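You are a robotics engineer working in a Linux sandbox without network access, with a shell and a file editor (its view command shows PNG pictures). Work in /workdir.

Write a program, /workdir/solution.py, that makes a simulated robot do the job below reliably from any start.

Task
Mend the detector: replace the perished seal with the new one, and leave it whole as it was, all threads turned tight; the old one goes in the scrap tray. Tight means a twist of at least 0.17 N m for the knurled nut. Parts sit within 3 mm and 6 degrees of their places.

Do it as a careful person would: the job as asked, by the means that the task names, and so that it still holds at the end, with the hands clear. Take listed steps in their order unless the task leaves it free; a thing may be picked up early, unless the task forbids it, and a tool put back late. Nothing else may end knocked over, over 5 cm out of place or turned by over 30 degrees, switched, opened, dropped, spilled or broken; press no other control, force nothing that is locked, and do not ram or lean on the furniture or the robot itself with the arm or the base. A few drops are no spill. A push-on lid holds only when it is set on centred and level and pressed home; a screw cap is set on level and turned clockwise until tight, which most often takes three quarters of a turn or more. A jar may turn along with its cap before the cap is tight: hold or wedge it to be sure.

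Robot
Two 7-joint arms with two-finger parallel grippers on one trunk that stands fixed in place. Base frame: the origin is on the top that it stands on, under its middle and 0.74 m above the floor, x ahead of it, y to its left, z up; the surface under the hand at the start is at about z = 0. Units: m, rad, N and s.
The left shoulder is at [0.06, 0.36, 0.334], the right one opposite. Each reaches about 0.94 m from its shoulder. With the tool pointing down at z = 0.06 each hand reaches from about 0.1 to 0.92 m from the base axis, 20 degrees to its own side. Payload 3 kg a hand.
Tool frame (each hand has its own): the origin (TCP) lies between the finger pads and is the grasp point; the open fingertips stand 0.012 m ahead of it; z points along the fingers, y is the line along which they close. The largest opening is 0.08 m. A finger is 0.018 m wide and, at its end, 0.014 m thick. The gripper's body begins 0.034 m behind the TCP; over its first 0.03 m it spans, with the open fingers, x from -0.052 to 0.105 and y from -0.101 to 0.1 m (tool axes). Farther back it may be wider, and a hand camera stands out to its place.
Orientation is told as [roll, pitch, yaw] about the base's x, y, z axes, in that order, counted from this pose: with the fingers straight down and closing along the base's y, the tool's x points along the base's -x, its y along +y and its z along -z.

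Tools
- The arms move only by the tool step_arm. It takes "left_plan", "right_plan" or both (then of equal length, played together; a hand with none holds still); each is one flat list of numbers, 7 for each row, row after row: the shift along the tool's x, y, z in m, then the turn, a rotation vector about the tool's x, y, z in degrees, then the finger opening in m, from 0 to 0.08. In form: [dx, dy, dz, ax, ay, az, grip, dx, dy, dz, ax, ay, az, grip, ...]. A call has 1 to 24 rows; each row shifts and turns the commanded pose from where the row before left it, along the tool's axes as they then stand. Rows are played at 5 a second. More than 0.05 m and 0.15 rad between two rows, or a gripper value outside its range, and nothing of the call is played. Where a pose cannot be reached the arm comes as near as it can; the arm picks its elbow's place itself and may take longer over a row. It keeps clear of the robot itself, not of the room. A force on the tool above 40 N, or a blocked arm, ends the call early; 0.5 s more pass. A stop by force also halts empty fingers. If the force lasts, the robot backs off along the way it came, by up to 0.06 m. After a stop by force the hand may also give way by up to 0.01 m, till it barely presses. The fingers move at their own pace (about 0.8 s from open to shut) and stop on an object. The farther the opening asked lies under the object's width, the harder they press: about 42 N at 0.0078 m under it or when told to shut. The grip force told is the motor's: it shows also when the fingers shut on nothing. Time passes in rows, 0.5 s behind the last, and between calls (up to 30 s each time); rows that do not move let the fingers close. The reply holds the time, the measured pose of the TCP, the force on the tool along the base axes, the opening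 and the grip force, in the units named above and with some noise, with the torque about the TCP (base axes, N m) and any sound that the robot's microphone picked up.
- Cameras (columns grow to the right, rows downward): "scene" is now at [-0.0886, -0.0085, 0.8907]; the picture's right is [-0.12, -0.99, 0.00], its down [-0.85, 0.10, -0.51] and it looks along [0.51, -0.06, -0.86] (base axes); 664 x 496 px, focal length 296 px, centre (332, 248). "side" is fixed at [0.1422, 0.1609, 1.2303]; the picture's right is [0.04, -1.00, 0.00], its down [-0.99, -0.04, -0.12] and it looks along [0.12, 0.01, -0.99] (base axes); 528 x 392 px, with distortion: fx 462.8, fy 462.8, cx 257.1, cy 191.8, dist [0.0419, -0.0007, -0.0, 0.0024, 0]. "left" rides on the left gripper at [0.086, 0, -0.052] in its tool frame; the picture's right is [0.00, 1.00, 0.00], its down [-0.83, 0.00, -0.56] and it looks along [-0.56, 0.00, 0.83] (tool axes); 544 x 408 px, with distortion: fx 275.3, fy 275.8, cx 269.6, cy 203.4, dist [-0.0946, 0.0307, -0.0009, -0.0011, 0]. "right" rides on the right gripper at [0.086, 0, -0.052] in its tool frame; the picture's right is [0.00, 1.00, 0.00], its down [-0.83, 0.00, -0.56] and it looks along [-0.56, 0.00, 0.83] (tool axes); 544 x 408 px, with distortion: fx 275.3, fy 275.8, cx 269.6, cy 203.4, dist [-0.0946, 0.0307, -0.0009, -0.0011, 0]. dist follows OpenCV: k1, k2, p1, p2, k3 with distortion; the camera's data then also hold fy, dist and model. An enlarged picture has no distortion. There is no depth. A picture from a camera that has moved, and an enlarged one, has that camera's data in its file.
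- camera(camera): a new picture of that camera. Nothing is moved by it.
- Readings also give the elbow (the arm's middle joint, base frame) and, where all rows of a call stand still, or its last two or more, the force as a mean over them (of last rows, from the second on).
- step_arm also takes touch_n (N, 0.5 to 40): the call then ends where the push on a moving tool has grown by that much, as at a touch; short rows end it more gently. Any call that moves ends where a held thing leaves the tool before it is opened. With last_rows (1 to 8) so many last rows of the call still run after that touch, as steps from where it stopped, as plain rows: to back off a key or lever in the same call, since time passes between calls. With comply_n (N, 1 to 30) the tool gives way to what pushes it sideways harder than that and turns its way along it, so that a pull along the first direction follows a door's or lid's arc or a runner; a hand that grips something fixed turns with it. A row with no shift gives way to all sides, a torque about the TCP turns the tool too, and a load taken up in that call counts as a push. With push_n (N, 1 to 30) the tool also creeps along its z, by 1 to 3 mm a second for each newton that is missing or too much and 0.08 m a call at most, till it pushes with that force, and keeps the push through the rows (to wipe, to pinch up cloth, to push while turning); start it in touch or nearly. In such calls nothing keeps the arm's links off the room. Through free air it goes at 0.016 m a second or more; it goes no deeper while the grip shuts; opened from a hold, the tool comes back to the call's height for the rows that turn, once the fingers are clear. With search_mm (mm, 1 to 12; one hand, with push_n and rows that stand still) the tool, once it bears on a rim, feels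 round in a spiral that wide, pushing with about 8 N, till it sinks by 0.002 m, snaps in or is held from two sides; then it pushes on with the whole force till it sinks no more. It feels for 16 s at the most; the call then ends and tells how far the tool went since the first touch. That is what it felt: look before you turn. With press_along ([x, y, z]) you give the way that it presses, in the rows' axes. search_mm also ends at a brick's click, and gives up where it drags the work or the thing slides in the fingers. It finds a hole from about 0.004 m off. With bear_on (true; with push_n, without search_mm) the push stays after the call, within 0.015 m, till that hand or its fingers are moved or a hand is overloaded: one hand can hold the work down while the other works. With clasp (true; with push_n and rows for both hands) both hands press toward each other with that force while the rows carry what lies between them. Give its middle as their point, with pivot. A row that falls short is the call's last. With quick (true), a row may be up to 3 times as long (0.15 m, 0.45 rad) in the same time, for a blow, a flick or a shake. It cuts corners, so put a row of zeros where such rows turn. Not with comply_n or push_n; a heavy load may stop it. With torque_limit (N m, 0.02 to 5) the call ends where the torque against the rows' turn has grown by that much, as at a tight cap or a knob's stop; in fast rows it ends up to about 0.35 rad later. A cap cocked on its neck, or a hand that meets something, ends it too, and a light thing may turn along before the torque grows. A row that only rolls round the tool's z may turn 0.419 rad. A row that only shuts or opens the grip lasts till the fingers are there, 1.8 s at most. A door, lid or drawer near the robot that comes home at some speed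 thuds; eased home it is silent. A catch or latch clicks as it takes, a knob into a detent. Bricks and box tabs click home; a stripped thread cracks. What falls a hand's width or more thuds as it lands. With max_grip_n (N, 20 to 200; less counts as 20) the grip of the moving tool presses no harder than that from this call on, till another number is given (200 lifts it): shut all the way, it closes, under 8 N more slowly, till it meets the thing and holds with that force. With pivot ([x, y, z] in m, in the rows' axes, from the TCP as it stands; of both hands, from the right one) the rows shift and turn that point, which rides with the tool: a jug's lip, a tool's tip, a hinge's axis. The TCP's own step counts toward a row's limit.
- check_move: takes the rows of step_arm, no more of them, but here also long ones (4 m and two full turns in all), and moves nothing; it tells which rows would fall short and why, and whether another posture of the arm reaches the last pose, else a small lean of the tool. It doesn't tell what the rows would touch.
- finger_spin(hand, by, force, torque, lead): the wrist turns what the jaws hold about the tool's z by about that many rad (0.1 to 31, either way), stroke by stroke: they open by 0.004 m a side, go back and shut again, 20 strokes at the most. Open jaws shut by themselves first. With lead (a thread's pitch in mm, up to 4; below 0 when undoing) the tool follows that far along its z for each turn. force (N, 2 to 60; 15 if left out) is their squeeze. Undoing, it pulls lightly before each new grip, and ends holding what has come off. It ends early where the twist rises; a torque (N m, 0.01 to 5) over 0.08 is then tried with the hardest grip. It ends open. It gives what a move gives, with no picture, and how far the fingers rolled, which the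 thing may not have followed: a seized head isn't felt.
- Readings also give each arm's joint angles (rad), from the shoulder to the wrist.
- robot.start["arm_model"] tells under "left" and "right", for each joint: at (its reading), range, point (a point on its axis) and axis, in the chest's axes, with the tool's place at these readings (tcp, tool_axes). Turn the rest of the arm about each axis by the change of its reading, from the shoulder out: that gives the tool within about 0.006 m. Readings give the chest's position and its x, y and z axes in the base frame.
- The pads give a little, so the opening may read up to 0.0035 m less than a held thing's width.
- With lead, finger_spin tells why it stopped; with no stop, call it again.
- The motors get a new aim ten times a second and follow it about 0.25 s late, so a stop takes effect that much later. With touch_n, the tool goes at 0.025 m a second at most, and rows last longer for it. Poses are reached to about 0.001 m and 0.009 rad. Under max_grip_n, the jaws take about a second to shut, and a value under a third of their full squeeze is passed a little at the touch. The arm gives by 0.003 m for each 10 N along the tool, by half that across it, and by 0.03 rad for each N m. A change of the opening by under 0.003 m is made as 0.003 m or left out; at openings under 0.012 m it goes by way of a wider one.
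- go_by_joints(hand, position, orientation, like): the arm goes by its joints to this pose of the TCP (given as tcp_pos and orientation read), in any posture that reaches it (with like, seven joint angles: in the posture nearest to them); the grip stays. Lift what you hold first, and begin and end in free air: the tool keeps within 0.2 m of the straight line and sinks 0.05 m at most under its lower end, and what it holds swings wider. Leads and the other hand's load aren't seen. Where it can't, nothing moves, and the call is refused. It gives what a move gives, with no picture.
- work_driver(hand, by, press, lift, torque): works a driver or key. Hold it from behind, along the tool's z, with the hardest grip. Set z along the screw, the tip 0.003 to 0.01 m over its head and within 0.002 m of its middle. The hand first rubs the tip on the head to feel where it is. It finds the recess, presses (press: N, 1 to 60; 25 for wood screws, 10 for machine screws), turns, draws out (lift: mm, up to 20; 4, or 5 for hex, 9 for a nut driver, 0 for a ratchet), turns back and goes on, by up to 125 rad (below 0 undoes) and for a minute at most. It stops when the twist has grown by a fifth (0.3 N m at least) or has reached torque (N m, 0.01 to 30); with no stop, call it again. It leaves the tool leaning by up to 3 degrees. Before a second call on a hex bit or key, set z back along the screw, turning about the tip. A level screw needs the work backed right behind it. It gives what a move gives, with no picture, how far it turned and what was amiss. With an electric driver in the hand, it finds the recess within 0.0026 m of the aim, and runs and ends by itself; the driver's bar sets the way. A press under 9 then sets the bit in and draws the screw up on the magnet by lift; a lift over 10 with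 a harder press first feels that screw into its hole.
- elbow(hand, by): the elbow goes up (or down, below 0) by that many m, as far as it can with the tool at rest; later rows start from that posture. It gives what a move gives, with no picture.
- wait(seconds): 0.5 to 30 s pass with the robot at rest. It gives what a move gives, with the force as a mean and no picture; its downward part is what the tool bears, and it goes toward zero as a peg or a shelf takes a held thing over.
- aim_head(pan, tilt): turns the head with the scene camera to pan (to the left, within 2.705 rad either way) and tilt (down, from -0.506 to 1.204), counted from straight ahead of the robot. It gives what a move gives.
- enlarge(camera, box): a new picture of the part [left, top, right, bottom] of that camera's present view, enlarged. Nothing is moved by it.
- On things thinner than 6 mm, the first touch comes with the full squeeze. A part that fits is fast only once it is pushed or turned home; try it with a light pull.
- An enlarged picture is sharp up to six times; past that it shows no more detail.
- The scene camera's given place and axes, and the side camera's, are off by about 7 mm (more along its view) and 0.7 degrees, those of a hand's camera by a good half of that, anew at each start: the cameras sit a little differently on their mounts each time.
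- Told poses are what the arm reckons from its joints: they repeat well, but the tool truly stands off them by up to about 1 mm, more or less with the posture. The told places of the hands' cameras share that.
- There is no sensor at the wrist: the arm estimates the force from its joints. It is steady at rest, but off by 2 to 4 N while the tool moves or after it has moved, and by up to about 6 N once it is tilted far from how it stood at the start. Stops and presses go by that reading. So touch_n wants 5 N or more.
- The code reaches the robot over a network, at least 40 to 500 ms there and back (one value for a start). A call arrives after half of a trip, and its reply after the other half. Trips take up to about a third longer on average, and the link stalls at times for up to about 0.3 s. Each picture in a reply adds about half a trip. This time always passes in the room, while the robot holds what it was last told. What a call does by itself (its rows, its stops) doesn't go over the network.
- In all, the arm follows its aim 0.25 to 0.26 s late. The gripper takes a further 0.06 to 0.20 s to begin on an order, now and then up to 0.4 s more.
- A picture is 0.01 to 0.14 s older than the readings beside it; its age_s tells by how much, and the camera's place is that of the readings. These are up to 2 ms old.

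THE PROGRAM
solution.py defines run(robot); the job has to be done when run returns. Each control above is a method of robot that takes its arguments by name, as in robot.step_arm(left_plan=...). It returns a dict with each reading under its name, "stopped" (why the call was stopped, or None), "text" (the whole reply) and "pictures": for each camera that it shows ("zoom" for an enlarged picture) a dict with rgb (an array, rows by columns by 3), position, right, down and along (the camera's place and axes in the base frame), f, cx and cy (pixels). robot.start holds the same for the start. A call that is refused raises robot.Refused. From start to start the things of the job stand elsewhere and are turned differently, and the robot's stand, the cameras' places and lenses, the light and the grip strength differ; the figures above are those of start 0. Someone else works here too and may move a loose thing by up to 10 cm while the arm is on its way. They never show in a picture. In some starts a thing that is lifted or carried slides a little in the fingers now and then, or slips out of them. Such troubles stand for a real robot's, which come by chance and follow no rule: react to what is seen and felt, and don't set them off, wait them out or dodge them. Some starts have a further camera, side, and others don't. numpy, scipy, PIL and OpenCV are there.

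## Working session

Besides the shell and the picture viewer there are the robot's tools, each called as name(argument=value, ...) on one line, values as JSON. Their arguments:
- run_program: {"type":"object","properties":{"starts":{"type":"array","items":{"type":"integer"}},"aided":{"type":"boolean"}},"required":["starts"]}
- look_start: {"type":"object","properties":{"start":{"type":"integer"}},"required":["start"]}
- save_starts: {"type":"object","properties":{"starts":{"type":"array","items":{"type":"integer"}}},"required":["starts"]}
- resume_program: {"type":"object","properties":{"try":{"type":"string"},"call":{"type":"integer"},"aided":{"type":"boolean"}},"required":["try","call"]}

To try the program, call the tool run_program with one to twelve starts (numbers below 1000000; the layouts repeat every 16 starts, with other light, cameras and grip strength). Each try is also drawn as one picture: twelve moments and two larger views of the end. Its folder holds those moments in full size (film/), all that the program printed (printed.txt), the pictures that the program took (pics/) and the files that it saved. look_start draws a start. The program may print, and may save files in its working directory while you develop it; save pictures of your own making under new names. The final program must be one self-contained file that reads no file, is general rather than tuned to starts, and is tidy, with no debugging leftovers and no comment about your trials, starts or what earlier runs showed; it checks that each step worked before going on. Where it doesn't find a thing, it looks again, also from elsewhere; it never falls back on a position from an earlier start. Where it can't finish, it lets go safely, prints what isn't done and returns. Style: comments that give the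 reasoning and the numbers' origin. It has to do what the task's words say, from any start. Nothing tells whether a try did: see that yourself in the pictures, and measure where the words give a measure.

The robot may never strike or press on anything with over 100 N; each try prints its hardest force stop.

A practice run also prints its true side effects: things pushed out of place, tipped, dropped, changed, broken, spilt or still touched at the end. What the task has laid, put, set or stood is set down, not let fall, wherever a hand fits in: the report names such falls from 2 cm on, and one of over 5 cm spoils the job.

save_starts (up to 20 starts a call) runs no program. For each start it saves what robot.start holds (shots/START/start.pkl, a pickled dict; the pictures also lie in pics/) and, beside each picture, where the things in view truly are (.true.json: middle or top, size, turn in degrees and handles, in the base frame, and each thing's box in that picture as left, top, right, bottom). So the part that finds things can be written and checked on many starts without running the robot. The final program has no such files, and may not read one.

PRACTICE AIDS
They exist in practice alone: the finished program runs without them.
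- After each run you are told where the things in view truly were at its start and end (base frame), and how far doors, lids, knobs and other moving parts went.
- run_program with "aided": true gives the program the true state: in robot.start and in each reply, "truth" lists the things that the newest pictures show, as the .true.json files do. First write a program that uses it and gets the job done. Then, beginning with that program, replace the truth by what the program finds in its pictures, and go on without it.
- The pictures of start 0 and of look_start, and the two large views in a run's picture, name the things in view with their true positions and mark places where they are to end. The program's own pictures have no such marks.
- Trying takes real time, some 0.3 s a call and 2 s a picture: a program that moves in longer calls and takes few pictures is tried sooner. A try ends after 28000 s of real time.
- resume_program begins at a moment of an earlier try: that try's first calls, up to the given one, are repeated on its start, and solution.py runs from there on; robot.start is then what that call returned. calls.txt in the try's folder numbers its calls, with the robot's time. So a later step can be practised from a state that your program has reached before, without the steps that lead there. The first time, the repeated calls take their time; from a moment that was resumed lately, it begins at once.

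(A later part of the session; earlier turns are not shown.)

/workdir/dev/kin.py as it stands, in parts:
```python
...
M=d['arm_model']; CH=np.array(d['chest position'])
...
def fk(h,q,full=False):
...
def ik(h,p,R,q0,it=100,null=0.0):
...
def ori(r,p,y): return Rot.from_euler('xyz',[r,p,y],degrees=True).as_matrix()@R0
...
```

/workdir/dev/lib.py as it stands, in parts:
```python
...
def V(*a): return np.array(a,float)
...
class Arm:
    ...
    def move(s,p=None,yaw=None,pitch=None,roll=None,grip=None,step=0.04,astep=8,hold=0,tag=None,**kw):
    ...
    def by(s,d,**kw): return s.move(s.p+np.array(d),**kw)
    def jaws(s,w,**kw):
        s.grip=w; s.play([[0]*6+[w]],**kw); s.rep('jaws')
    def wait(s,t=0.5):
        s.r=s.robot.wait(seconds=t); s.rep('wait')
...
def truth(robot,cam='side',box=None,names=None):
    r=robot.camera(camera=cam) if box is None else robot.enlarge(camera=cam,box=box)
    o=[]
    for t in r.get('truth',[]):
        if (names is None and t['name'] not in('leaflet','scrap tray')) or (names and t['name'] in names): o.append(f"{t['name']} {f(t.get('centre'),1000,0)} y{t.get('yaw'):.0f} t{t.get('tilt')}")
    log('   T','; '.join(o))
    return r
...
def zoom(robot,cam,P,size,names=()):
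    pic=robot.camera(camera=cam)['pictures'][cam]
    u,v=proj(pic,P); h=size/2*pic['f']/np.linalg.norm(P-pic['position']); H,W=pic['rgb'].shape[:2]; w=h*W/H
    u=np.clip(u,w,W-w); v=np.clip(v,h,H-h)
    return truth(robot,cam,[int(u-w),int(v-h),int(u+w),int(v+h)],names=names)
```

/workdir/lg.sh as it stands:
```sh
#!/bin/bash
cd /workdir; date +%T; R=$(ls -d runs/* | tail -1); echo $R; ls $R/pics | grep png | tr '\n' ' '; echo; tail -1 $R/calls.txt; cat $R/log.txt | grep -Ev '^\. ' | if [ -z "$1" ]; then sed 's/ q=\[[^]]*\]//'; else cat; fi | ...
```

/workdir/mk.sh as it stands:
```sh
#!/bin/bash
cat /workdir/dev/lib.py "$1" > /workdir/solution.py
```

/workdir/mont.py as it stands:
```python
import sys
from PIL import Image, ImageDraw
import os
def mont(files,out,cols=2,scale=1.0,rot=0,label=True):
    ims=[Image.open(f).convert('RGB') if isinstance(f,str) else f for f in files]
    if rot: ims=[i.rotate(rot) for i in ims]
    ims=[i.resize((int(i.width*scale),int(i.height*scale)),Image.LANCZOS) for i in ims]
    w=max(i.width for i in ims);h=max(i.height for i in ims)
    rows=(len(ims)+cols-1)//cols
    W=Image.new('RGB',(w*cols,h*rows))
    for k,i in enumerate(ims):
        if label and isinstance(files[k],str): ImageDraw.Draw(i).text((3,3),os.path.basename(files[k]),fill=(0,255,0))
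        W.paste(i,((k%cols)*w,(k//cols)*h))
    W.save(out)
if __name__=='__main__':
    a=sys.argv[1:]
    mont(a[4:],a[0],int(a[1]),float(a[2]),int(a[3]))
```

View /tmp/a.png

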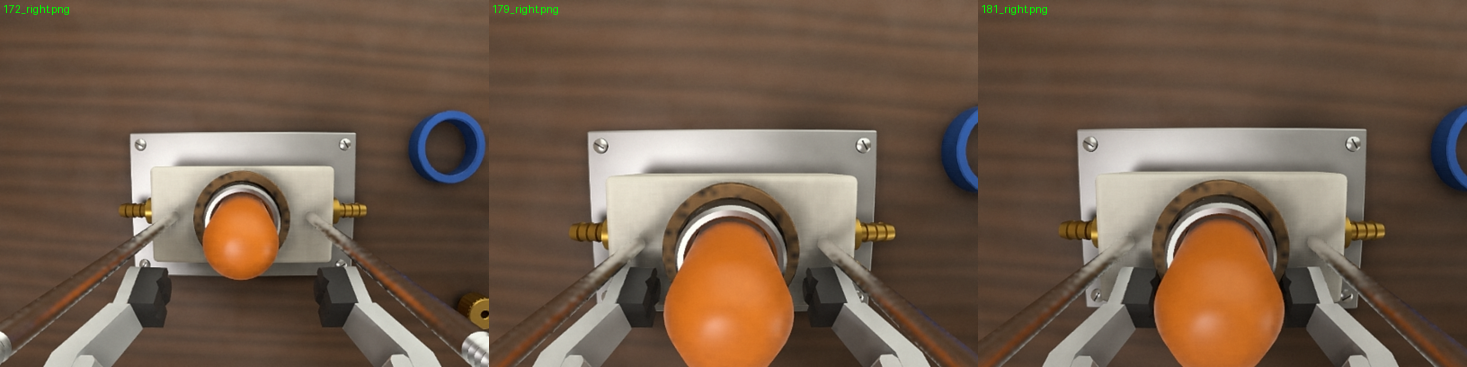

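```bash
cd /workdir; cat > dev/lay.py <<'E'
import json,glob,numpy as np
def layout(s):
    o={}
    for f in glob.glob(f'/workdir/shots/{s}/pics/*.true.json'):
        for t in json.load(open(f))['things']:
            o[t['name']]=(np.array(t.get('centre',t.get('top')))[:2],t['yaw'])
    return o
E
cat > dev/reach.py <<'E'
import sys; sys.path.insert(0,'dev')
from kin import *; from lay import layout
rs=np.random.RandomState(0)
seen=set()
for s in range(16):
    o=layout(s); c,yw=o['vent head']
    k=(tuple(c),yw)
    if k in seen: continue
    seen.add(k)
    for h in ('right','left'):
      rng=np.array(M[h]['range'])
      for d in (42,138,-42,-138):
        d=d+yw+90
        p=np.r_[c-0.009*np.array([np.cos(np.radians(d)),np.sin(np.radians(d))]),0.056]
        R=ori(0,63,d+180)
        best=None
        for t in range(14):
            q0=rs.uniform(rng[:,0],rng[:,1])*0.7+0.3*np.array(M[h]['at'])
            q,e=ik(h,p,R,q0,40)
            if e>2e-4: continue
            pts=fk(h,q,True)[2]
            if pts[3][2]<0.25 or abs(q[2])>1.8: continue
            m=np.minimum(q-rng[:,0],rng[:,1]-q).min()
            if best is None or m>best[0]: best=(m,q,pts[3],pts[4])
        if best: print(s,c,h,int(d),'margin %.2f'%best[0],np.round(best[1],2),'elbow',np.round(best[2],2),'wrist',np.round(best[3],2))
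E
time python3 dev/reach.py | grep -E '^(0|2|7|9|13) '
```

```text
0 [0.335 0.14 ] right 42 margin 0.25 [ 1.4   0.53 -0.23  2.31 -2.62  0.77 -0.06] elbow [ 0.12 -0.14  0.57] wrist [0.22 0.03 0.23]
0 [0.335 0.14 ] right 138 margin 1.03 [0.75 0.7  0.04 1.98 1.28 1.16 0.52] elbow [ 0.25 -0.18  0.52] wrist [0.42 0.   0.22]
0 [0.335 0.14 ] right -42 margin 0.75 [ 0.88  0.98  0.6   1.62 -1.27  1.76 -0.41] elbow [ 0.22 -0.1   0.45] wrist [0.19 0.22 0.22]
0 [0.335 0.14 ] left 42 margin 0.49 [ 0.1   0.73  0.96  2.54 -1.51  1.68 -0.08] elbow [0.3  0.27 0.54] wrist [0.22 0.04 0.23]
0 [0.335 0.14 ] left 138 margin 1.03 [ 0.37  0.69  0.33  2.01 -0.19  1.59  0.13] elbow [0.29 0.24 0.53] wrist [0.46 0.05 0.23]
0 [0.335 0.14 ] left -42 margin 0.13 [-1.28  1.21  0.89  2.9   2.74  0.8  -1.31] elbow [0.21 0.64 0.4 ] wrist [0.26 0.33 0.17]
0 [0.335 0.14 ] left -138 margin 0.62 [ 0.46  0.48 -0.18  2.42  0.97  1.31  0.18] elbow [0.26 0.28 0.58] wrist [0.44 0.25 0.23]
2 [0.185 0.19 ] right 42 margin 0.68 [ 1.76  0.55 -0.25  2.28 -2.18  0.8  -0.21] elbow [ 0.04 -0.13  0.56] wrist [0.08 0.07 0.23]
2 [0.185 0.19 ] right 138 margin 0.89 [ 1.18  0.61 -0.09  2.14  1.64  1.09  0.44] elbow [ 0.16 -0.13  0.55] wrist [0.28 0.06 0.22]
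2 [0.185 0.19 ] right -42 margin 0.74 [ 1.84  0.99 -0.31  1.47 -0.48  1.55 -0.62] elbow [ 0.   -0.06  0.44] wrist [0.03 0.26 0.21]
2 [0.185 0.19 ] right -138 margin 0.55 [1.06 1.18 0.2  1.04 0.28 1.93 0.46] elbow [ 0.2  -0.07  0.38] wrist [0.33 0.27 0.22]
2 [0.185 0.19 ] left 42 margin 0.27 [ 0.73  0.44  0.72  2.76 -1.06  1.36  0.12] elbow [0.17 0.19 0.59] wrist [0.08 0.08 0.23]
2 [0.185 0.19 ] left 138 margin 0.52 [ 0.88  0.42 -0.03  2.52  0.12  1.3   0.01] elbow [0.19 0.2  0.59] wrist [0.3  0.09 0.23]
2 [0.185 0.19 ] left -138 margin 0.23 [ 1.62  0.85 -1.11  2.81  1.4   1.81 -0.23] elbow [0.12 0.1  0.52] wrist [0.31 0.28 0.23]
7 [0.235 0.09 ] right 42 margin 0.42 [ 1.27  0.4   0.09  2.57 -2.45  0.99 -0.15] elbow [ 0.11 -0.17  0.59] wrist [ 0.13 -0.02  0.23]
7 [0.235 0.09 ] right 138 margin 0.72 [ 1.1   0.54 -0.23  2.31  1.52  1.22  0.33] elbow [ 0.18 -0.16  0.56] wrist [ 0.33 -0.04  0.22]
7 [0.235 0.09 ] right -42 margin 0.99 [ 1.3   0.74  0.22  1.9  -0.9   1.53 -0.33] elbow [ 0.12 -0.09  0.51] wrist [0.1  0.17 0.22]
7 [0.235 0.09 ] right -138 margin 0.80 [0.97 0.93 0.11 1.5  0.23 1.78 0.27] elbow [ 0.22 -0.11  0.46] wrist [0.37 0.18 0.23]
7 [0.235 0.09 ] left 42 margin 0.57 [ 0.5   0.7   0.88  2.46 -1.22  1.65  0.02] elbow [0.24 0.19 0.54] wrist [ 0.12 -0.01  0.23]
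7 [0.235 0.09 ] left 138 margin 0.91 [ 1.49  0.71 -0.58  2.13  0.42  1.59 -0.2 ] elbow [0.13 0.11 0.53] wrist [ 0.34 -0.03  0.23]
7 [0.235 0.09 ] left -42 margin 0.05 [ 2.46  0.51 -0.87  2.99 -2.51  0.97  0.48] elbow [-0.06  0.18  0.58] wrist [0.09 0.17 0.22]
7 [0.235 0.09 ] left -138 margin 0.40 [ 0.69  0.38 -0.16  2.64  1.22  1.2   0.11] elbow [0.22 0.25 0.6 ] wrist [0.34 0.2  0.23]
9 [0.135 0.14 ] right 42 margin 0.61 [ 2.1   0.51 -0.43  2.43 -2.07  0.8  -0.12] elbow [-0.02 -0.15  0.57] wrist [0.03 0.03 0.23]
9 [0.135 0.14 ] right 138 margin 0.69 [0.58 0.6  0.56 2.34 1.57 0.77 0.3 ] elbow [ 0.23 -0.19  0.56] wrist [0.23 0.02 0.22]
9 [0.135 0.14 ] right -42 margin 0.89 [ 1.72  0.84 -0.05  1.68 -0.61  1.58 -0.42] elbow [ 0.02 -0.07  0.48] wrist [-0.01  0.22  0.22]
9 [0.135 0.14 ] right -138 margin 0.79 [1.09 0.94 0.18 1.49 0.33 1.72 0.4 ] elbow [ 0.19 -0.09  0.46] wrist [0.27 0.22 0.22]
9 [0.135 0.14 ] left 42 margin 0.44 [ 0.67  0.67  0.92  2.59 -1.01  1.59  0.21] elbow [0.2  0.16 0.55] wrist [0.03 0.02 0.23]
9 [0.135 0.14 ] left 138 margin 0.59 [ 1.9   0.65 -0.78  2.45  0.62  1.5  -0.27] elbow [0.04 0.12 0.55] wrist [0.23 0.02 0.23]
9 [0.135 0.14 ] left -138 margin 0.12 [ 1.06  0.31 -0.45  2.91  1.39  1.22 -0.08] elbow [0.17 0.23 0.61] wrist [0.25 0.24 0.23]
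13 [0.265 0.074] right -3 margin 0.70 [ 1.    0.57  0.45  2.33 -1.62  1.31 -0.32] elbow [ 0.15 -0.14  0.56] wrist [0.11 0.05 0.22]
13 [0.265 0.074] right 93 margin 0.50 [ 0.09  0.59  0.76  2.52  2.36  0.69 -0.19] elbow [ 0.28 -0.28  0.56] wrist [ 0.29 -0.08  0.23]
13 [0.265 0.074] right -87 margin 0.78 [ 1.57  0.95 -0.36  1.53 -0.1   1.73 -0.4 ] elbow [ 0.09 -0.06  0.46] wrist [0.22 0.23 0.22]
13 [0.265 0.074] right -183 margin 1.00 [0.83 0.72 0.   1.9  0.76 1.45 0.39] elbow [ 0.24 -0.16  0.52] wrist [0.42 0.03 0.22]
13 [0.265 0.074] left -3 margin 0.11 [ 2.75  0.98 -1.16  2.77 -1.4   0.22 -0.03] elbow [-0.17  0.18  0.48] wrist [0.11 0.08 0.23]
13 [0.265 0.074] left 93 margin 0.96 [ 0.7   0.68  0.44  2.08 -0.53  1.6   0.03] elbow [0.23 0.17 0.53] wrist [ 0.28 -0.08  0.23]
13 [0.265 0.074] left -87 margin 0.18 [-0.24  0.41  0.72  2.85  2.17  0.89 -0.19] elbow [0.25 0.35 0.6 ] wrist [0.27 0.23 0.23]
13 [0.265 0.074] left -183 margin 0.84 [ 0.91  0.59 -0.25  2.19  0.64  1.48  0.12] elbow [0.22 0.18 0.55] wrist [0.42 0.08 0.23]
real	0m5.047s
user	0m4.994s
sys	0m0.094s
```

```bash
cd /workdir; cat > dev/e8.py <<'E'
def run(robot):
    A=Arm(robot,'right',0.068)
    C=V(0.335,0.14,0); N=['perished seal','detector float']
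    D=np.radians(134); d=V(np.cos(D),np.sin(D),0)
    A.move(V(0.37,0.08,0.24),yaw=20)
    A.move(C-0.011*d+V(0,0,0.22),yaw=-46,pitch=67,tag='tilt')
    A.move(C-0.011*d+V(0,0,0.195),hold=2,tag='above')
    truth(robot,'right',names=N)
    A.move(C-0.011*d+V(0,0,0.062),step=0.005,touch_n=6,tag='down')
    A.move(C-0.011*d+V(0,0,0.050),step=0.001,touch_n=5,tag='down')
    A.by([0,0,0.001],hold=2,tag='up')
    A.by(d*0.012,step=0.001,touch_n=5,tag='fwd')
    A.by(-0.002*d,hold=2,tag='back')
    truth(robot,'right',names=N)
    A.jaws(0.047)
    truth(robot,'right',names=N)
    for k in range(3): A.by([0,0,0.004],step=0.001,hold=2,tag='lift')
    truth(robot,'right',names=N)
    A.move(V(*A.p[:2],0.20),step=0.01,tag='lift')
    A.wait(3)
    truth(robot,'right',names=N)
    zoom(robot,'scene',A.p,0.2)
E
./mk.sh dev/e8.py
```

```text
(no output)
```

resume_program(try="009_start0", call=134, aided=true)

```text
start 0: the program crashed; ended at 300 s after 18 calls; force stops 0; side effects: none; picture: runs/012_start0/film.png
truly, at the start (base frame, m): detector float middle [0.335, 0.14, 0.073], turned -90.0 degrees; seal middle [0.379, -0.017, 0.006], turned -127.0 degrees; sight tube middle [0.335, 0.14, 0.094], turned -90.0 degrees; vent head middle [0.335, 0.14, 0.164], turned -90.0 degrees; knurled nut middle [0.335, 0.181, 0.163], turned -90.0 degrees; knurled nut middle [0.335, 0.099, 0.163], turned -90.0 degrees; perished seal middle [0.335, 0.14, 0.048], turned -90.0 degrees; scrap tray top [0.459, -0.23, 0.004], turned -122.0 degrees; scrap tray middle [0.459, -0.23, 0.011], turned -122.0 degrees; leaflet middle [0.572, 0.515, 0.133], turned -81.0 degrees
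truly, at the end (base frame, m): detector float middle [0.335, 0.14, 0.073], turned -90.0 degrees; seal middle [0.379, -0.017, 0.006], turned -127.0 degrees; sight tube middle [0.171, -0.079, 0.04], turned -90.0 degrees; top gasket middle [0.171, -0.079, 0.082], turned -90.0 degrees; vent head middle [0.346, -0.13, 0.021], turned -90.0 degrees; knurled nut middle [0.251, -0.111, 0.008], turned -75.0 degrees; knurled nut middle [0.25, -0.05, 0.008], turned -164.0 degrees; perished seal middle [0.335, 0.139, 0.119], turned -91.0 degrees; scrap tray top [0.459, -0.23, 0.004], turned -122.0 degrees; scrap tray middle [0.459, -0.23, 0.011], turned -122.0 degrees; leaflet middle [0.572, 0.515, 0.133], turned -81.0 degrees
Traceback (most recent call last):
  File "solution.py", line 108, in run
    A.move(V(*A.p[:2],0.20),step=0.01,tag='lift')
    ~~~~~~^^^^^^^^^^^^^^^^^^^^^^^^^^^^^^^^^^^^^^^
  File "solution.py", line 52, in move
    s.rep(tag or 'move',tag is None); s.check(kw)
                                      ~~~~~~~^^^^
  File "solution.py", line 41, in check
    if 'out of reach' in s.r['text'] or (s.r['stopped'] and not ('touch_n' in kw or 'torque_limit' in kw)): raise SystemError('abort')
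                                                                                                            ^^^^^^^^^^^^^^^^^^^^^^^^^^
SystemError: abort
```

```bash
cd /workdir; ./lg.sh q; P=$(ls -d runs/* | tail -1)/pics; python3 mont.py /tmp/a.png 3 0.8 0 $P/*right.png $(ls $P/*zoom.png 2>/dev/null)
```

```text
12:18:16
runs/012_start0
174_right.png 182_right.png 184_right.png 189_right.png 
152 300.0 s step_arm
tilt t=274.6 p=[342.2 131.3 221.2] a=[-0.7 66.8 -46.9] e=[-0.4 -0.8 1.2] F=[-1.8 0.3 3.5] M=[-0.61 -0.30 -0.21] w=69.6 gf=0.0 q=[-0.03 0.46 0.85 2.16 1.05 1.01 0.83]  
above t=275.8 p=[341.8 131.5 195.7] a=[0.3 67.2 -45.9] e=[-0.8 -0.6 0.7] F=[-1.2 0.6 4.4] M=[-0.63 -0.19 -0.10] w=69.6 gf=0.1 q=[-0.01 0.52 0.83 2.15 1.04 0.97 0.78]  
   T detector float [335 140 73] y-90 t0; perished seal [335 140 48] y-90 t0
down t=282.6 p=[341.7 131.7 64.0] a=[0.3 67.2 -45.8] e=[-0.9 -0.4 2.0] F=[-1.1 0.2 4.1] M=[-0.66 -0.22 0.04] w=69.6 gf=0.1 q=[0.10 0.85 0.71 2.05 0.97 0.82 0.63]  
down t=285.5 p=[341.4 131.7 55.3] a=[0.1 67.2 -46.0] e=[-1.2 -0.4 5.3] F=[-1.2 0.6 5.3] M=[-0.76 -0.29 -0.07] w=69.6 gf=0.0 q=[0.11 0.87 0.70 2.04 0.96 0.82 0.62] stopped in row 12 (right hand): the force on the tool changed by as much as was asked; the comm 
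up t=286.7 p=[341.5 131.7 56.1] a=[0.3 67.2 -45.9] e=[0.1 0.0 -0.2] F=[-1.2 0.4 4.4] M=[-0.73 -0.24 -0.13] w=69.6 gf=0.1 q=[0.11 0.87 0.70 2.04 0.96 0.82 0.62]  
fwd t=289.1 p=[338.5 135.2 57.1] a=[0.3 67.2 -45.8] e=[5.4 -5.1 0.8] F=[-0.7 0.5 3.3] M=[-0.54 -0.31 -0.09] w=69.6 gf=0.0 q=[0.11 0.87 0.71 2.04 0.97 0.81 0.62] stopped in row 9 (right hand): the force on the tool changed by as much as was asked; the comma 
back t=290.3 p=[339.6 133.8 56.5] a=[0.3 67.2 -45.9] e=[-0.3 0.0 -0.6] F=[-1.5 1.4 2.4] M=[-0.53 -0.07 -0.11] w=69.6 gf=0.1 q=[0.11 0.87 0.70 2.04 0.97 0.81 0.62]  
   T detector float [335 140 73] y-90 t0; perished seal [335 140 48] y-90 t0
jaws t=291.9 p=[340.0 134.0 56.5] a=[0.4 67.2 -45.8] e=[0.1 0.2 -0.6] F=[-1.6 1.5 3.1] M=[-0.59 0.02 -0.18] w=51.5 gf=24.2 q=[0.11 0.87 0.70 2.04 0.97 0.81 0.62]  
   T detector float [335 140 73] y-90 t0; perished seal [335 139 48] y-91 t0
lift t=294.0 p=[339.8 133.9 60.0] a=[0.3 67.2 -45.8] e=[-0.1 0.1 -1.1] F=[-1.7 1.5 2.2] M=[-0.49 0.00 -0.27] w=51.5 gf=24.3 q=[0.11 0.86 0.71 2.05 0.97 0.81 0.62]  
lift t=296.0 p=[339.7 134.2 63.5] a=[0.3 67.2 -45.8] e=[-0.2 0.4 -1.6] F=[-2.0 1.4 2.4] M=[-0.57 -0.16 -0.31] w=51.5 gf=24.9 q=[0.10 0.85 0.71 2.05 0.97 0.82 0.62]  
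lift t=298.0 p=[339.6 134.4 68.1] a=[0.3 67.2 -45.8] e=[-0.3 0.6 -1.0] F=[-2.1 1.7 2.6] M=[-0.53 -0.17 -0.26] w=51.5 gf=24.4 q=[0.10 0.84 0.72 2.06 0.97 0.82 0.63]  
   T detector float [335 140 73] y-90 t0; perished seal [334 140 60] y-91 t0
lift t=300.0 p=[340.4 133.3 130.9] a=[0.3 67.1 -45.9] e=[0.5 -0.5 -69.1] F=[-2.0 -0.1 1.8] M=[-0.51 -0.19 -0.33] w=45.8 gf=0.0 q=[0.05 0.69 0.78 2.12 1.00 0.88 0.70] stopped in row 7 (right hand): the held thing left the tool; the commanded pose is now the meas 
```

View /tmp/a.png

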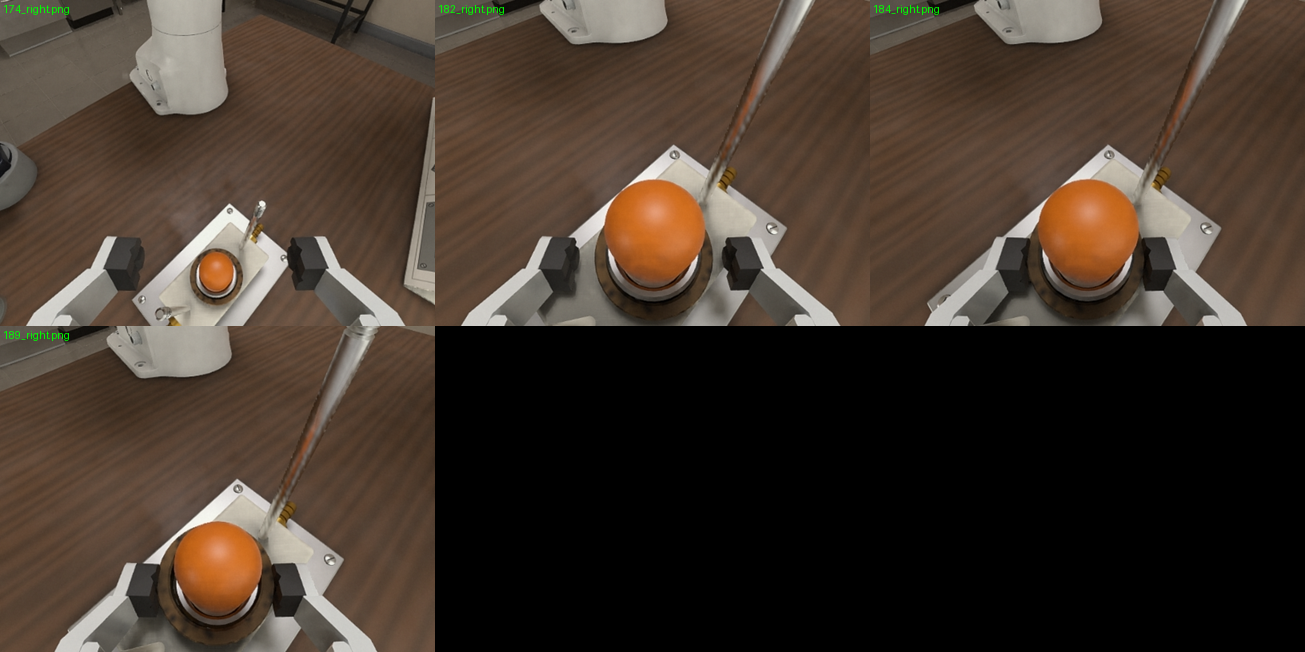

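```bash
cd /workdir; cat > dev/e9.py <<'E'
def run(robot):
    A=Arm(robot,'right',0.047)
    N=['perished seal']
    for k in range(9):
        A.by([0,0,0.015],step=0.005,tag='lift')
        truth(robot,'right',names=N,box=[160,240,380,405])
    A.wait(5)
    truth(robot,'right',names=N,box=[160,240,380,405])
E
./mk.sh dev/e9.py
```

```text
(no output)
```

resume_program(try="012_start0", call=151, aided=true)

```text
start 0: the program crashed; ended at 303 s after 5 calls; force stops 0; side effects: fob seal old is still touched; picture: runs/013_start0/film.png
truly, at the start (base frame, m): detector float middle [0.335, 0.14, 0.073], turned -90.0 degrees; seal middle [0.379, -0.017, 0.006], turned -127.0 degrees; sight tube middle [0.335, 0.14, 0.094], turned -90.0 degrees; vent head middle [0.335, 0.14, 0.164], turned -90.0 degrees; knurled nut middle [0.335, 0.181, 0.163], turned -90.0 degrees; knurled nut middle [0.335, 0.099, 0.163], turned -90.0 degrees; perished seal middle [0.335, 0.14, 0.048], turned -90.0 degrees; scrap tray top [0.459, -0.23, 0.004], turned -122.0 degrees; scrap tray middle [0.459, -0.23, 0.011], turned -122.0 degrees; leaflet middle [0.572, 0.515, 0.133], turned -81.0 degrees
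truly, at the end (base frame, m): detector float middle [0.335, 0.14, 0.073], turned -90.0 degrees; seal middle [0.379, -0.017, 0.006], turned -127.0 degrees; sight tube middle [0.171, -0.079, 0.04], turned -90.0 degrees; top gasket middle [0.171, -0.079, 0.082], turned -90.0 degrees; vent head middle [0.346, -0.13, 0.021], turned -90.0 degrees; knurled nut middle [0.251, -0.111, 0.008], turned -75.0 degrees; knurled nut middle [0.25, -0.05, 0.008], turned -164.0 degrees; perished seal middle [0.335, 0.139, 0.104], turned -91.0 degrees; scrap tray top [0.459, -0.23, 0.004], turned -122.0 degrees; scrap tray middle [0.459, -0.23, 0.011], turned -122.0 degrees; leaflet middle [0.572, 0.515, 0.133], turned -81.0 degrees
Traceback (most recent call last):
  File "solution.py", line 94, in run
    A.by([0,0,0.015],step=0.005,tag='lift')
    ~~~~^^^^^^^^^^^^^^^^^^^^^^^^^^^^^^^^^^^
  File "solution.py", line 54, in by
    def by(s,d,**kw): return s.move(s.p+np.array(d),**kw)
                             ~~~~~~^^^^^^^^^^^^^^^^^^^^^^
  File "solution.py", line 52, in move
    s.rep(tag or 'move',tag is None); s.check(kw)
                                      ~~~~~~~^^^^
  File "solution.py", line 41, in check
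    if 'out of reach' in s.r['text'] or (s.r['stopped'] and not ('touch_n' in kw or 'torque_limit' in kw)): raise SystemError('abort')
                                                                                                            ^^^^^^^^^^^^^^^^^^^^^^^^^^
SystemError: abort
```

```bash
cd /workdir; ./lg.sh; P=$(ls -d runs/* | tail -1)/pics; python3 mont.py /tmp/a.png 4 0.6 0 $(ls $P/*zoom.png 2>/dev/null)
```

```text
12:20:21
runs/013_start0
190_right.png 192_zoom.png 194_zoom.png 
156 302.9 s step_arm
lift t=299.6 p=[339.6 133.5 82.8] a=[0.4 67.2 -45.8] e=[0.3 -0.8 -0.3] F=[-3.3 0.7 0.9] M=[-0.59 -0.15 -0.42] w=51.5 gf=25.2  
   T perished seal [334 139 74] y-91 t0
lift t=301.1 p=[339.6 133.9 98.3] a=[0.3 67.2 -45.8] e=[0.3 -0.4 0.2] F=[-3.8 -0.5 1.9] M=[-0.53 -0.26 -0.48] w=51.5 gf=24.7  
   T perished seal [334 139 90] y-91 t0
lift t=302.9 p=[339.7 133.7 114.0] a=[0.3 67.2 -45.8] e=[0.4 -0.6 0.9] F=[-2.0 0.3 2.6] M=[-0.62 -0.10 -0.24] w=49.0 gf=13.6 stopped in row 4 (right hand): the held thing left the tool; the commanded pose is now the meas 
```

View /tmp/a.png

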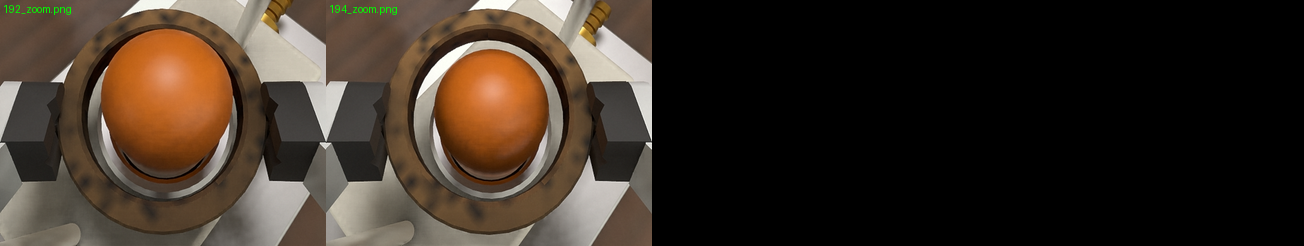

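```bash
cd /workdir; cat > dev/e9.py <<'E'
def run(robot):
    A=Arm(robot,'right',0.047)
    N=['perished seal']
    A.wait(10)
    A.by([0,0,0.025],step=0.005,tag='lift')
    A.wait(10)
    A.jaws(0.0)
    try:
      for k in range(4):
        A.by([0,0,0.027],step=0.01,tag='lift')
        truth(robot,'right',names=N,box=[160,240,380,405])
      A.wait(10)
      A.by([0.06,-0.06,0],tag='out')
      A.by([-0.03,-0.06,0],tag='out')
    except SystemError: pass
    truth(robot,'right',names=N,box=[160,240,380,405])
    A.wait(1)
    truth(robot,'right',names=N)
E
./mk.sh dev/e9.py
```

```text
(no output)
```

resume_program(try="012_start0", call=151, aided=true)

```text
start 0: the program ran to its end; ended at 326 s after 8 calls; force stops 2, the hardest at 41 N; side effects: fob seal old is still touched; picture: runs/014_start0/film.png
truly, at the start (base frame, m): detector float middle [0.335, 0.14, 0.073], turned -90.0 degrees; seal middle [0.379, -0.017, 0.006], turned -127.0 degrees; sight tube middle [0.335, 0.14, 0.094], turned -90.0 degrees; vent head middle [0.335, 0.14, 0.164], turned -90.0 degrees; knurled nut middle [0.335, 0.181, 0.163], turned -90.0 degrees; knurled nut middle [0.335, 0.099, 0.163], turned -90.0 degrees; perished seal middle [0.335, 0.14, 0.048], turned -90.0 degrees; scrap tray top [0.459, -0.23, 0.004], turned -122.0 degrees; scrap tray middle [0.459, -0.23, 0.011], turned -122.0 degrees; leaflet middle [0.572, 0.515, 0.133], turned -81.0 degrees
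truly, at the end (base frame, m): detector float middle [0.331, 0.136, 0.076], turned -89.0 degrees; seal middle [0.379, -0.017, 0.006], turned -127.0 degrees; sight tube middle [0.171, -0.079, 0.04], turned -90.0 degrees; top gasket middle [0.171, -0.079, 0.082], turned -90.0 degrees; vent head middle [0.346, -0.13, 0.021], turned -90.0 degrees; knurled nut middle [0.251, -0.111, 0.008], turned -75.0 degrees; knurled nut middle [0.25, -0.05, 0.008], turned -164.0 degrees; perished seal middle [0.321, 0.129, 0.088], turned -67.0 degrees; scrap tray top [0.459, -0.23, 0.004], turned -122.0 degrees; scrap tray middle [0.459, -0.23, 0.011], turned -122.0 degrees
```

```bash
cd /workdir; ./lg.sh; P=$(ls -d runs/* | tail -1)/pics; python3 mont.py /tmp/a.png 4 0.6 0 $(ls $P/*zoom.png 2>/dev/null)
```

```text
12:22:36
runs/014_start0
191_right.png 198_zoom.png 200_right.png 
159 326.2 s camera
wait t=308.8 p=[339.6 134.5 67.9] a=[0.3 67.2 -45.8] e=[0.0 0.0 -0.1] F=[-2.3 1.7 2.3] M=[-0.53 -0.17 -0.28] w=51.5 gf=24.5  
lift t=310.4 p=[339.8 133.9 92.7] a=[0.3 67.2 -45.9] e=[0.2 -0.6 -0.3] F=[-2.6 0.0 2.8] M=[-0.54 -0.24 -0.39] w=51.5 gf=24.9  
wait t=321.0 p=[339.8 133.9 92.5] a=[0.3 67.2 -45.8] e=[0.2 -0.6 -0.5] F=[-2.3 0.2 3.1] M=[-0.58 -0.23 -0.38] w=51.5 gf=24.4  
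jaws t=322.3 p=[339.9 133.9 92.4] a=[0.3 67.2 -45.8] e=[0.3 -0.6 -0.6] F=[-2.4 0.1 3.1] M=[-0.55 -0.25 -0.40] w=51.4 gf=40.2  
lift t=325.3 p=[329.0 124.0 123.9] a=[5.8 68.4 -42.1] e=[-10.6 -10.5 3.9] F=[-11.8 -9.8 14.5] M=[0.72 -0.48 -1.33] w=7.4 gf=34.7 stopped in row 3 (right hand): the force on the tool passed its limit at 40 N (the readings are 
   T perished seal [320 130 87] y-68 t71
wait t=326.2 p=[325.0 120.8 127.5] a=[5.1 69.1 -42.3] e=[-14.6 -13.7 7.5] F=[-2.7 2.3 9.1] M=[-0.54 -0.07 -0.32] w=0.0 gf=32.5 stopped (right hand): the force on the tool passed its limit at 41 N (the readings are from aft 
   T perished seal [321 129 88] y-67 t74
```

View /tmp/a.png

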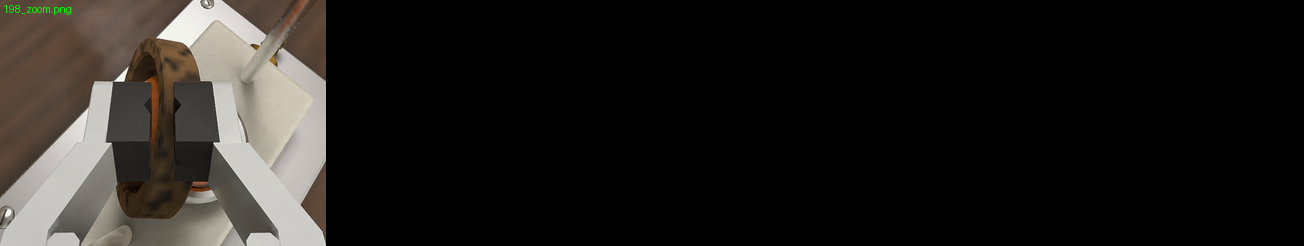

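```bash
cd /workdir; cat > dev/e9.py <<'E'
def run(robot):
    A=Arm(robot,'right',0.047)
    N=['perished seal']
    A.move(V(*A.p[:2],0.0565),step=0.003); A.jaws(0.064); A.wait(1); 
    truth(robot,'right',names=N)
    A.jaws(0.049)
    try:
      A.by([0,0,0.03],step=0.01,tag='lift')
      for k in range(12):
        A.by([0,0,0.004],step=0.002,tag='lift')
        if k%2: truth(robot,'right',names=N,box=[160,240,380,405])
    except SystemError: pass
    truth(robot,'right',names=N,box=[160,240,380,405])
    A.wait(1)
    truth(robot,'right',names=N)
    A.jaws(0.066)
    A.move(V(*A.p[:2],0.21),step=0.01)
    A.move(V(0.379,-0.017,0.2),pitch=0,roll=0,yaw=0)
    N=['seal']
    A.move(V(0.379,-0.017,0.014),grip=0.07); A.jaws(0.048)
    for k in range(3):
        A.by([0,0,0.04],step=0.01,tag='lift')
        truth(robot,'right',names=N,box=[160,240,380,405])
    A.jaws(0.044); A.by([0,0,0.04],tag='lift')
    truth(robot,'right',names=N,box=[160,240,380,405])
E
./mk.sh dev/e9.py
```

```text
(no output)
```

resume_program(try="012_start0", call=151, aided=true)

```text
start 0: the program ran to its end; ended at 335 s after 36 calls; force stops 0; side effects: none; picture: runs/015_start0/film.png
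truly, at the start (base frame, m): detector float middle [0.335, 0.14, 0.073], turned -90.0 degrees; seal middle [0.379, -0.017, 0.006], turned -127.0 degrees; sight tube middle [0.335, 0.14, 0.094], turned -90.0 degrees; vent head middle [0.335, 0.14, 0.164], turned -90.0 degrees; knurled nut middle [0.335, 0.181, 0.163], turned -90.0 degrees; knurled nut middle [0.335, 0.099, 0.163], turned -90.0 degrees; perished seal middle [0.335, 0.14, 0.048], turned -90.0 degrees; scrap tray top [0.459, -0.23, 0.004], turned -122.0 degrees; scrap tray middle [0.459, -0.23, 0.011], turned -122.0 degrees; leaflet middle [0.572, 0.515, 0.133], turned -81.0 degrees
truly, at the end (base frame, m): detector float middle [0.335, 0.14, 0.073], turned -90.0 degrees; seal middle [0.378, -0.018, 0.006], turned -130.0 degrees; sight tube middle [0.171, -0.079, 0.04], turned -90.0 degrees; top gasket middle [0.171, -0.079, 0.082], turned -90.0 degrees; vent head middle [0.346, -0.13, 0.021], turned -90.0 degrees; knurled nut middle [0.251, -0.111, 0.008], turned -75.0 degrees; knurled nut middle [0.25, -0.05, 0.008], turned -164.0 degrees; perished seal middle [0.335, 0.14, 0.048], turned -88.0 degrees; scrap tray top [0.459, -0.23, 0.004], turned -122.0 degrees; scrap tray middle [0.459, -0.23, 0.011], turned -122.0 degrees
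```

```bash
cd /workdir; ./lg.sh | sed 's/ M=\[[^]]*\]//; s/ a=\[[^]]*\]//; s/ e=\[[^]]*\]//'; P=$(ls -d runs/* | tail -1)/pics; python3 mont.py /tmp/a.png 4 0.6 0 $(ls $P/*zoom.png 2>/dev/null)
```

```text
12:25:11
runs/015_start0
191_right.png 195_right.png 200_zoom.png 203_zoom.png 206_zoom.png 210_zoom.png 212_zoom.png 214_right.png 221_zoom.png 223_zoom.png 226_zoom.png 229_zoom.png 
187 335.2 s enlarge
jaws t=300.6 p=[340.0 133.9 56.3] F=[-2.6 0.8 3.4] w=63.5 gf=0.0  
wait t=302.2 p=[340.0 133.9 56.4] F=[-2.7 0.9 3.6] w=63.5 gf=0.0  
   T perished seal [335 139 48] y-91 t0
jaws t=303.4 p=[340.0 133.9 56.2] F=[-2.5 1.0 3.4] w=51.8 gf=12.6  
lift t=304.6 p=[339.5 133.1 85.8] F=[-2.5 3.0 3.2] w=51.8 gf=13.0  
lift t=305.8 p=[339.8 133.5 89.9] F=[-1.8 2.5 2.2] w=51.8 gf=12.0  
lift t=307.0 p=[339.6 133.4 93.7] F=[-1.2 1.9 0.9] w=51.8 gf=12.4  
   T perished seal [334 139 85] y-91 t0
lift t=308.4 p=[339.4 133.5 97.7] F=[-3.0 2.8 1.9] w=51.8 gf=12.3  
lift t=309.6 p=[339.3 133.7 101.3] F=[-2.2 1.8 1.1] w=51.8 gf=12.7  
   T perished seal [334 139 93] y-91 t0
lift t=310.9 p=[339.4 133.4 105.6] F=[-1.6 1.6 1.2] w=51.8 gf=12.0  
lift t=312.1 p=[340.0 133.6 109.5] F=[-2.3 0.6 1.8] w=51.8 gf=12.7  
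   T perished seal [335 139 101] y-91 t0
lift t=313.4 p=[339.8 133.9 113.3] F=[-2.1 1.0 1.1] w=50.2 gf=6.4  
lift t=314.6 p=[339.9 133.6 117.1] F=[-2.1 0.8 1.3] w=50.2 gf=6.4  
   T perished seal [335 139 104] y-91 t0
lift t=315.9 p=[340.1 134.1 121.0] F=[-2.4 0.8 2.4] w=49.1 gf=0.5 stopped in row 3 (right hand): the held thing left the tool; the commanded pose is now the meas 
   T perished seal [335 140 104] y-91 t0
wait t=317.6 p=[339.9 134.1 120.8] F=[-2.5 0.8 2.3] w=51.4 gf=10.8  
   T perished seal [335 140 104] y-91 t0
jaws t=319.0 p=[340.0 134.1 120.8] F=[-2.3 1.0 2.4] w=66.4 gf=0.1  
jaws t=327.3 p=[379.2 -18.2 13.2] F=[0.1 1.0 0.2] w=46.1 gf=0.4  
lift t=329.4 p=[378.7 -18.2 52.7] F=[0.5 0.8 -0.4] w=48.0 gf=0.1  
   T seal [378 -18 6] y-130 t0
lift t=331.2 p=[379.0 -18.1 92.8] F=[0.8 0.8 -1.3] w=48.0 gf=0.1  
   T seal [378 -18 6] y-130 t0
lift t=332.9 p=[378.8 -18.3 133.2] F=[1.0 1.2 -0.7] w=48.0 gf=0.1  
   T seal [378 -18 6] y-130 t0
jaws t=334.1 p=[378.9 -18.2 133.2] F=[1.0 1.1 -1.0] w=44.0 gf=0.1  
lift t=335.1 p=[379.4 -17.6 173.3] F=[0.5 1.2 -2.3] w=44.0 gf=0.0  
   T seal [378 -18 6] y-130 t0
```

View /tmp/a.png

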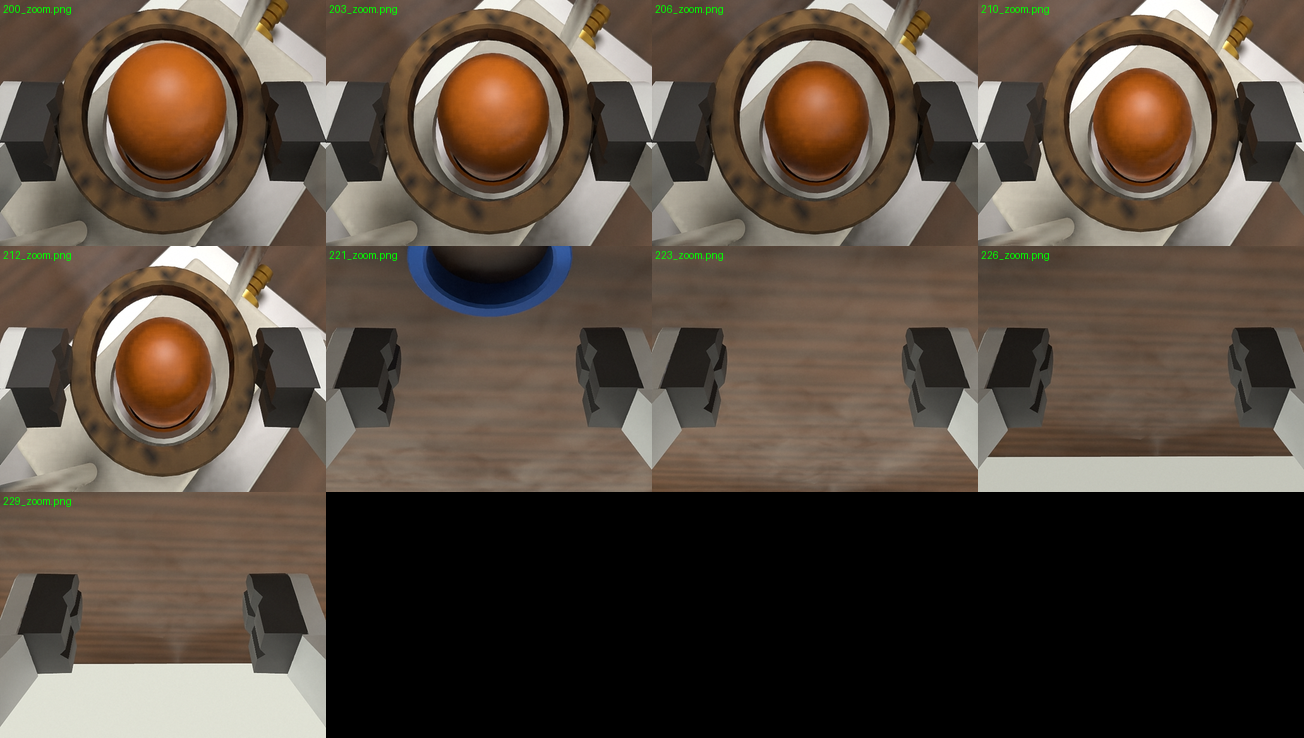

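```bash
cd /workdir; cat > dev/e10.py <<'E'
def run(robot):
    A=Arm(robot,'right',0.07)
    N=['seal']; B=[150,230,390,408]
    A.move(V(0.379,-0.017,0.2),pitch=0,roll=0,yaw=0)
    A.move(V(0.379,-0.017,0.0135),step=0.02)
    for w in (0.052,0.048,0.044,0.040,0.034,0.028):
        A.move(grip=w,hold=5,tag='grip')
        try:
            A.by([0,0,0.012],step=0.004,hold=5,tag='lift')
        except SystemError: pass
        truth(robot,'right',names=N,box=B)
        try: A.move(V(0.379,-0.017,0.0135),step=0.004)
        except SystemError: pass
    A.jaws(0.07); A.wait(1); A.by([0,0,0.03])
    truth(robot,'right',names=N,box=B)
    A.move(V(0.379,-0.017+0.024,0.04),grip=0.022)
    A.move(V(0.379,-0.017+0.024,0.0135),step=0.005)
    A.jaws(0.0)
    A.by([0,0,0.04],step=0.01,hold=5,tag='lift')
    truth(robot,'right',names=N,box=[100,200,380,408])
E
./mk.sh dev/e10.py
```

```text
(no output)
```

run_program(starts=[0], aided=true)

```text
start 0: the program crashed; ended at 24 s after 15 calls; force stops 1, the hardest at 40 N; side effects: fob seal is still touched; picture: runs/016_start0/film.png
truly, at the start (base frame, m): detector float middle [0.335, 0.14, 0.073], turned -90.0 degrees; seal middle [0.379, -0.017, 0.006], turned -127.0 degrees; sight tube middle [0.335, 0.14, 0.094], turned -90.0 degrees; vent head middle [0.335, 0.14, 0.164], turned -90.0 degrees; knurled nut middle [0.335, 0.181, 0.163], turned -90.0 degrees; knurled nut middle [0.335, 0.099, 0.163], turned -90.0 degrees; perished seal middle [0.335, 0.14, 0.048], turned -90.0 degrees; scrap tray top [0.459, -0.23, 0.004], turned -122.0 degrees; scrap tray middle [0.459, -0.23, 0.011], turned -122.0 degrees; leaflet middle [0.572, 0.515, 0.133], turned -81.0 degrees
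truly, at the end (base frame, m): detector float middle [0.335, 0.14, 0.073], turned -90.0 degrees; seal middle [0.381, -0.02, 0.006], turned -130.0 degrees; sight tube middle [0.335, 0.14, 0.094], turned -90.0 degrees; vent head middle [0.335, 0.14, 0.164], turned -90.0 degrees; knurled nut middle [0.335, 0.181, 0.163], turned -90.0 degrees; knurled nut middle [0.335, 0.099, 0.163], turned -90.0 degrees; perished seal middle [0.335, 0.14, 0.048], turned -90.0 degrees; scrap tray top [0.459, -0.23, 0.004], turned -122.0 degrees; scrap tray middle [0.459, -0.23, 0.011], turned -122.0 degrees; leaflet middle [0.572, 0.515, 0.133], turned -81.0 degrees
Traceback (most recent call last):
  File "solution.py", line 96, in run
    A.move(grip=w,hold=5,tag='grip')
    ~~~~~~^^^^^^^^^^^^^^^^^^^^^^^^^^
  File "solution.py", line 52, in move
    s.rep(tag or 'move',tag is None); s.check(kw)
                                      ~~~~~~~^^^^
  File "solution.py", line 41, in check
    if 'out of reach' in s.r['text'] or (s.r['stopped'] and not ('touch_n' in kw or 'torque_limit' in kw)): raise SystemError('abort')
                                                                                                            ^^^^^^^^^^^^^^^^^^^^^^^^^^
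SystemError: abort
```

```bash
cd /workdir; ./lg.sh | sed 's/ M=\[[^]]*\]//; s/ a=\[[^]]*\]//; s/ e=\[[^]]*\]//'; P=$(ls -d runs/* | tail -1)/pics; python3 mont.py /tmp/a.png 4 0.6 0 $(ls $P/*zoom.png 2>/dev/null)
```

```text
12:27:35
runs/016_start0
000_left.png 000_right.png 000_scene.png 000_side.png 006_zoom.png 011_zoom.png 016_zoom.png 
15 23.7 s step_arm
grip t=6.6 p=[378.9 -17.1 14.2] F=[1.1 -0.7 0.0] w=52.5 gf=2.1  
lift t=9.0 p=[378.8 -17.4 26.3] F=[0.7 0.6 -0.8] w=52.0 gf=0.1  
   T seal [380 -18 6] y-129 t0
grip t=13.0 p=[379.8 -15.7 23.6] F=[-3.5 -1.7 22.7] w=48.2 gf=1.9  
lift t=15.3 p=[378.9 -17.1 26.1] F=[0.1 0.5 -1.3] w=47.7 gf=0.0  
   T seal [380 -19 6] y-131 t0
grip t=18.7 p=[379.7 -16.2 24.1] F=[-5.4 -7.2 26.2] w=43.5 gf=0.0  
lift t=21.1 p=[379.2 -16.9 25.6] F=[0.8 -0.4 -0.8] w=43.8 gf=0.0  
   T seal [381 -20 6] y-130 t0
grip t=23.7 p=[379.7 -16.0 24.4] F=[-0.4 -0.9 2.2] w=39.5 gf=0.0 stopped in row 2 (right hand): the force on the tool passed its limit at 40 N (the readings are 
```

View /tmp/a.png

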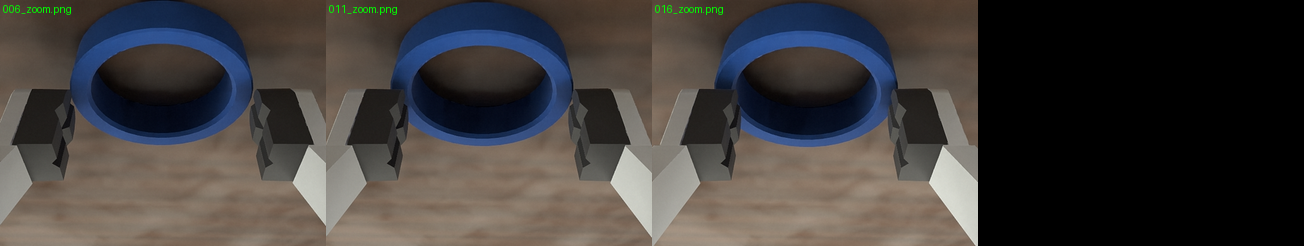

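```bash
cd /workdir; cat > dev/e10.py <<'E'
def run(robot):
    A=Arm(robot,'right',0.07)
    N=['seal']; B=[150,230,390,408]
    c=V(0.379,-0.017,0)
    A.move(c+V(0,0,0.2),pitch=0,roll=0,yaw=0)
    for w in (0.049,0.045,0.040,0.034,0.026):
        A.move(grip=0.066); A.move(c+V(0,0,0.0135),step=0.02)
        A.move(grip=w,hold=5,tag='grip')
        robot.enlarge(camera='right',box=B)
        try:
            A.by([0,0,0.012],step=0.004,hold=5,tag='lift')
        except SystemError: pass
        r=truth(robot,'right',names=N,box=B)
        A.jaws(0.066); A.wait(0.5)
        r=robot.camera(camera='right')
        c[:2]=[t for t in r['truth'] if t['name']=='seal'][0]['centre'][:2]
    A.by([0,0,0.03])
    A.move(c+V(0,0.024,0.04),grip=0.022)
    A.move(c+V(0,0.024,0.0135),step=0.005)
    A.jaws(0.0)
    A.by([0,0,0.04],step=0.01,hold=5,tag='lift')
    truth(robot,'right',names=N,box=[100,200,380,408])
E
./mk.sh dev/e10.py
```

```text
(no output)
```

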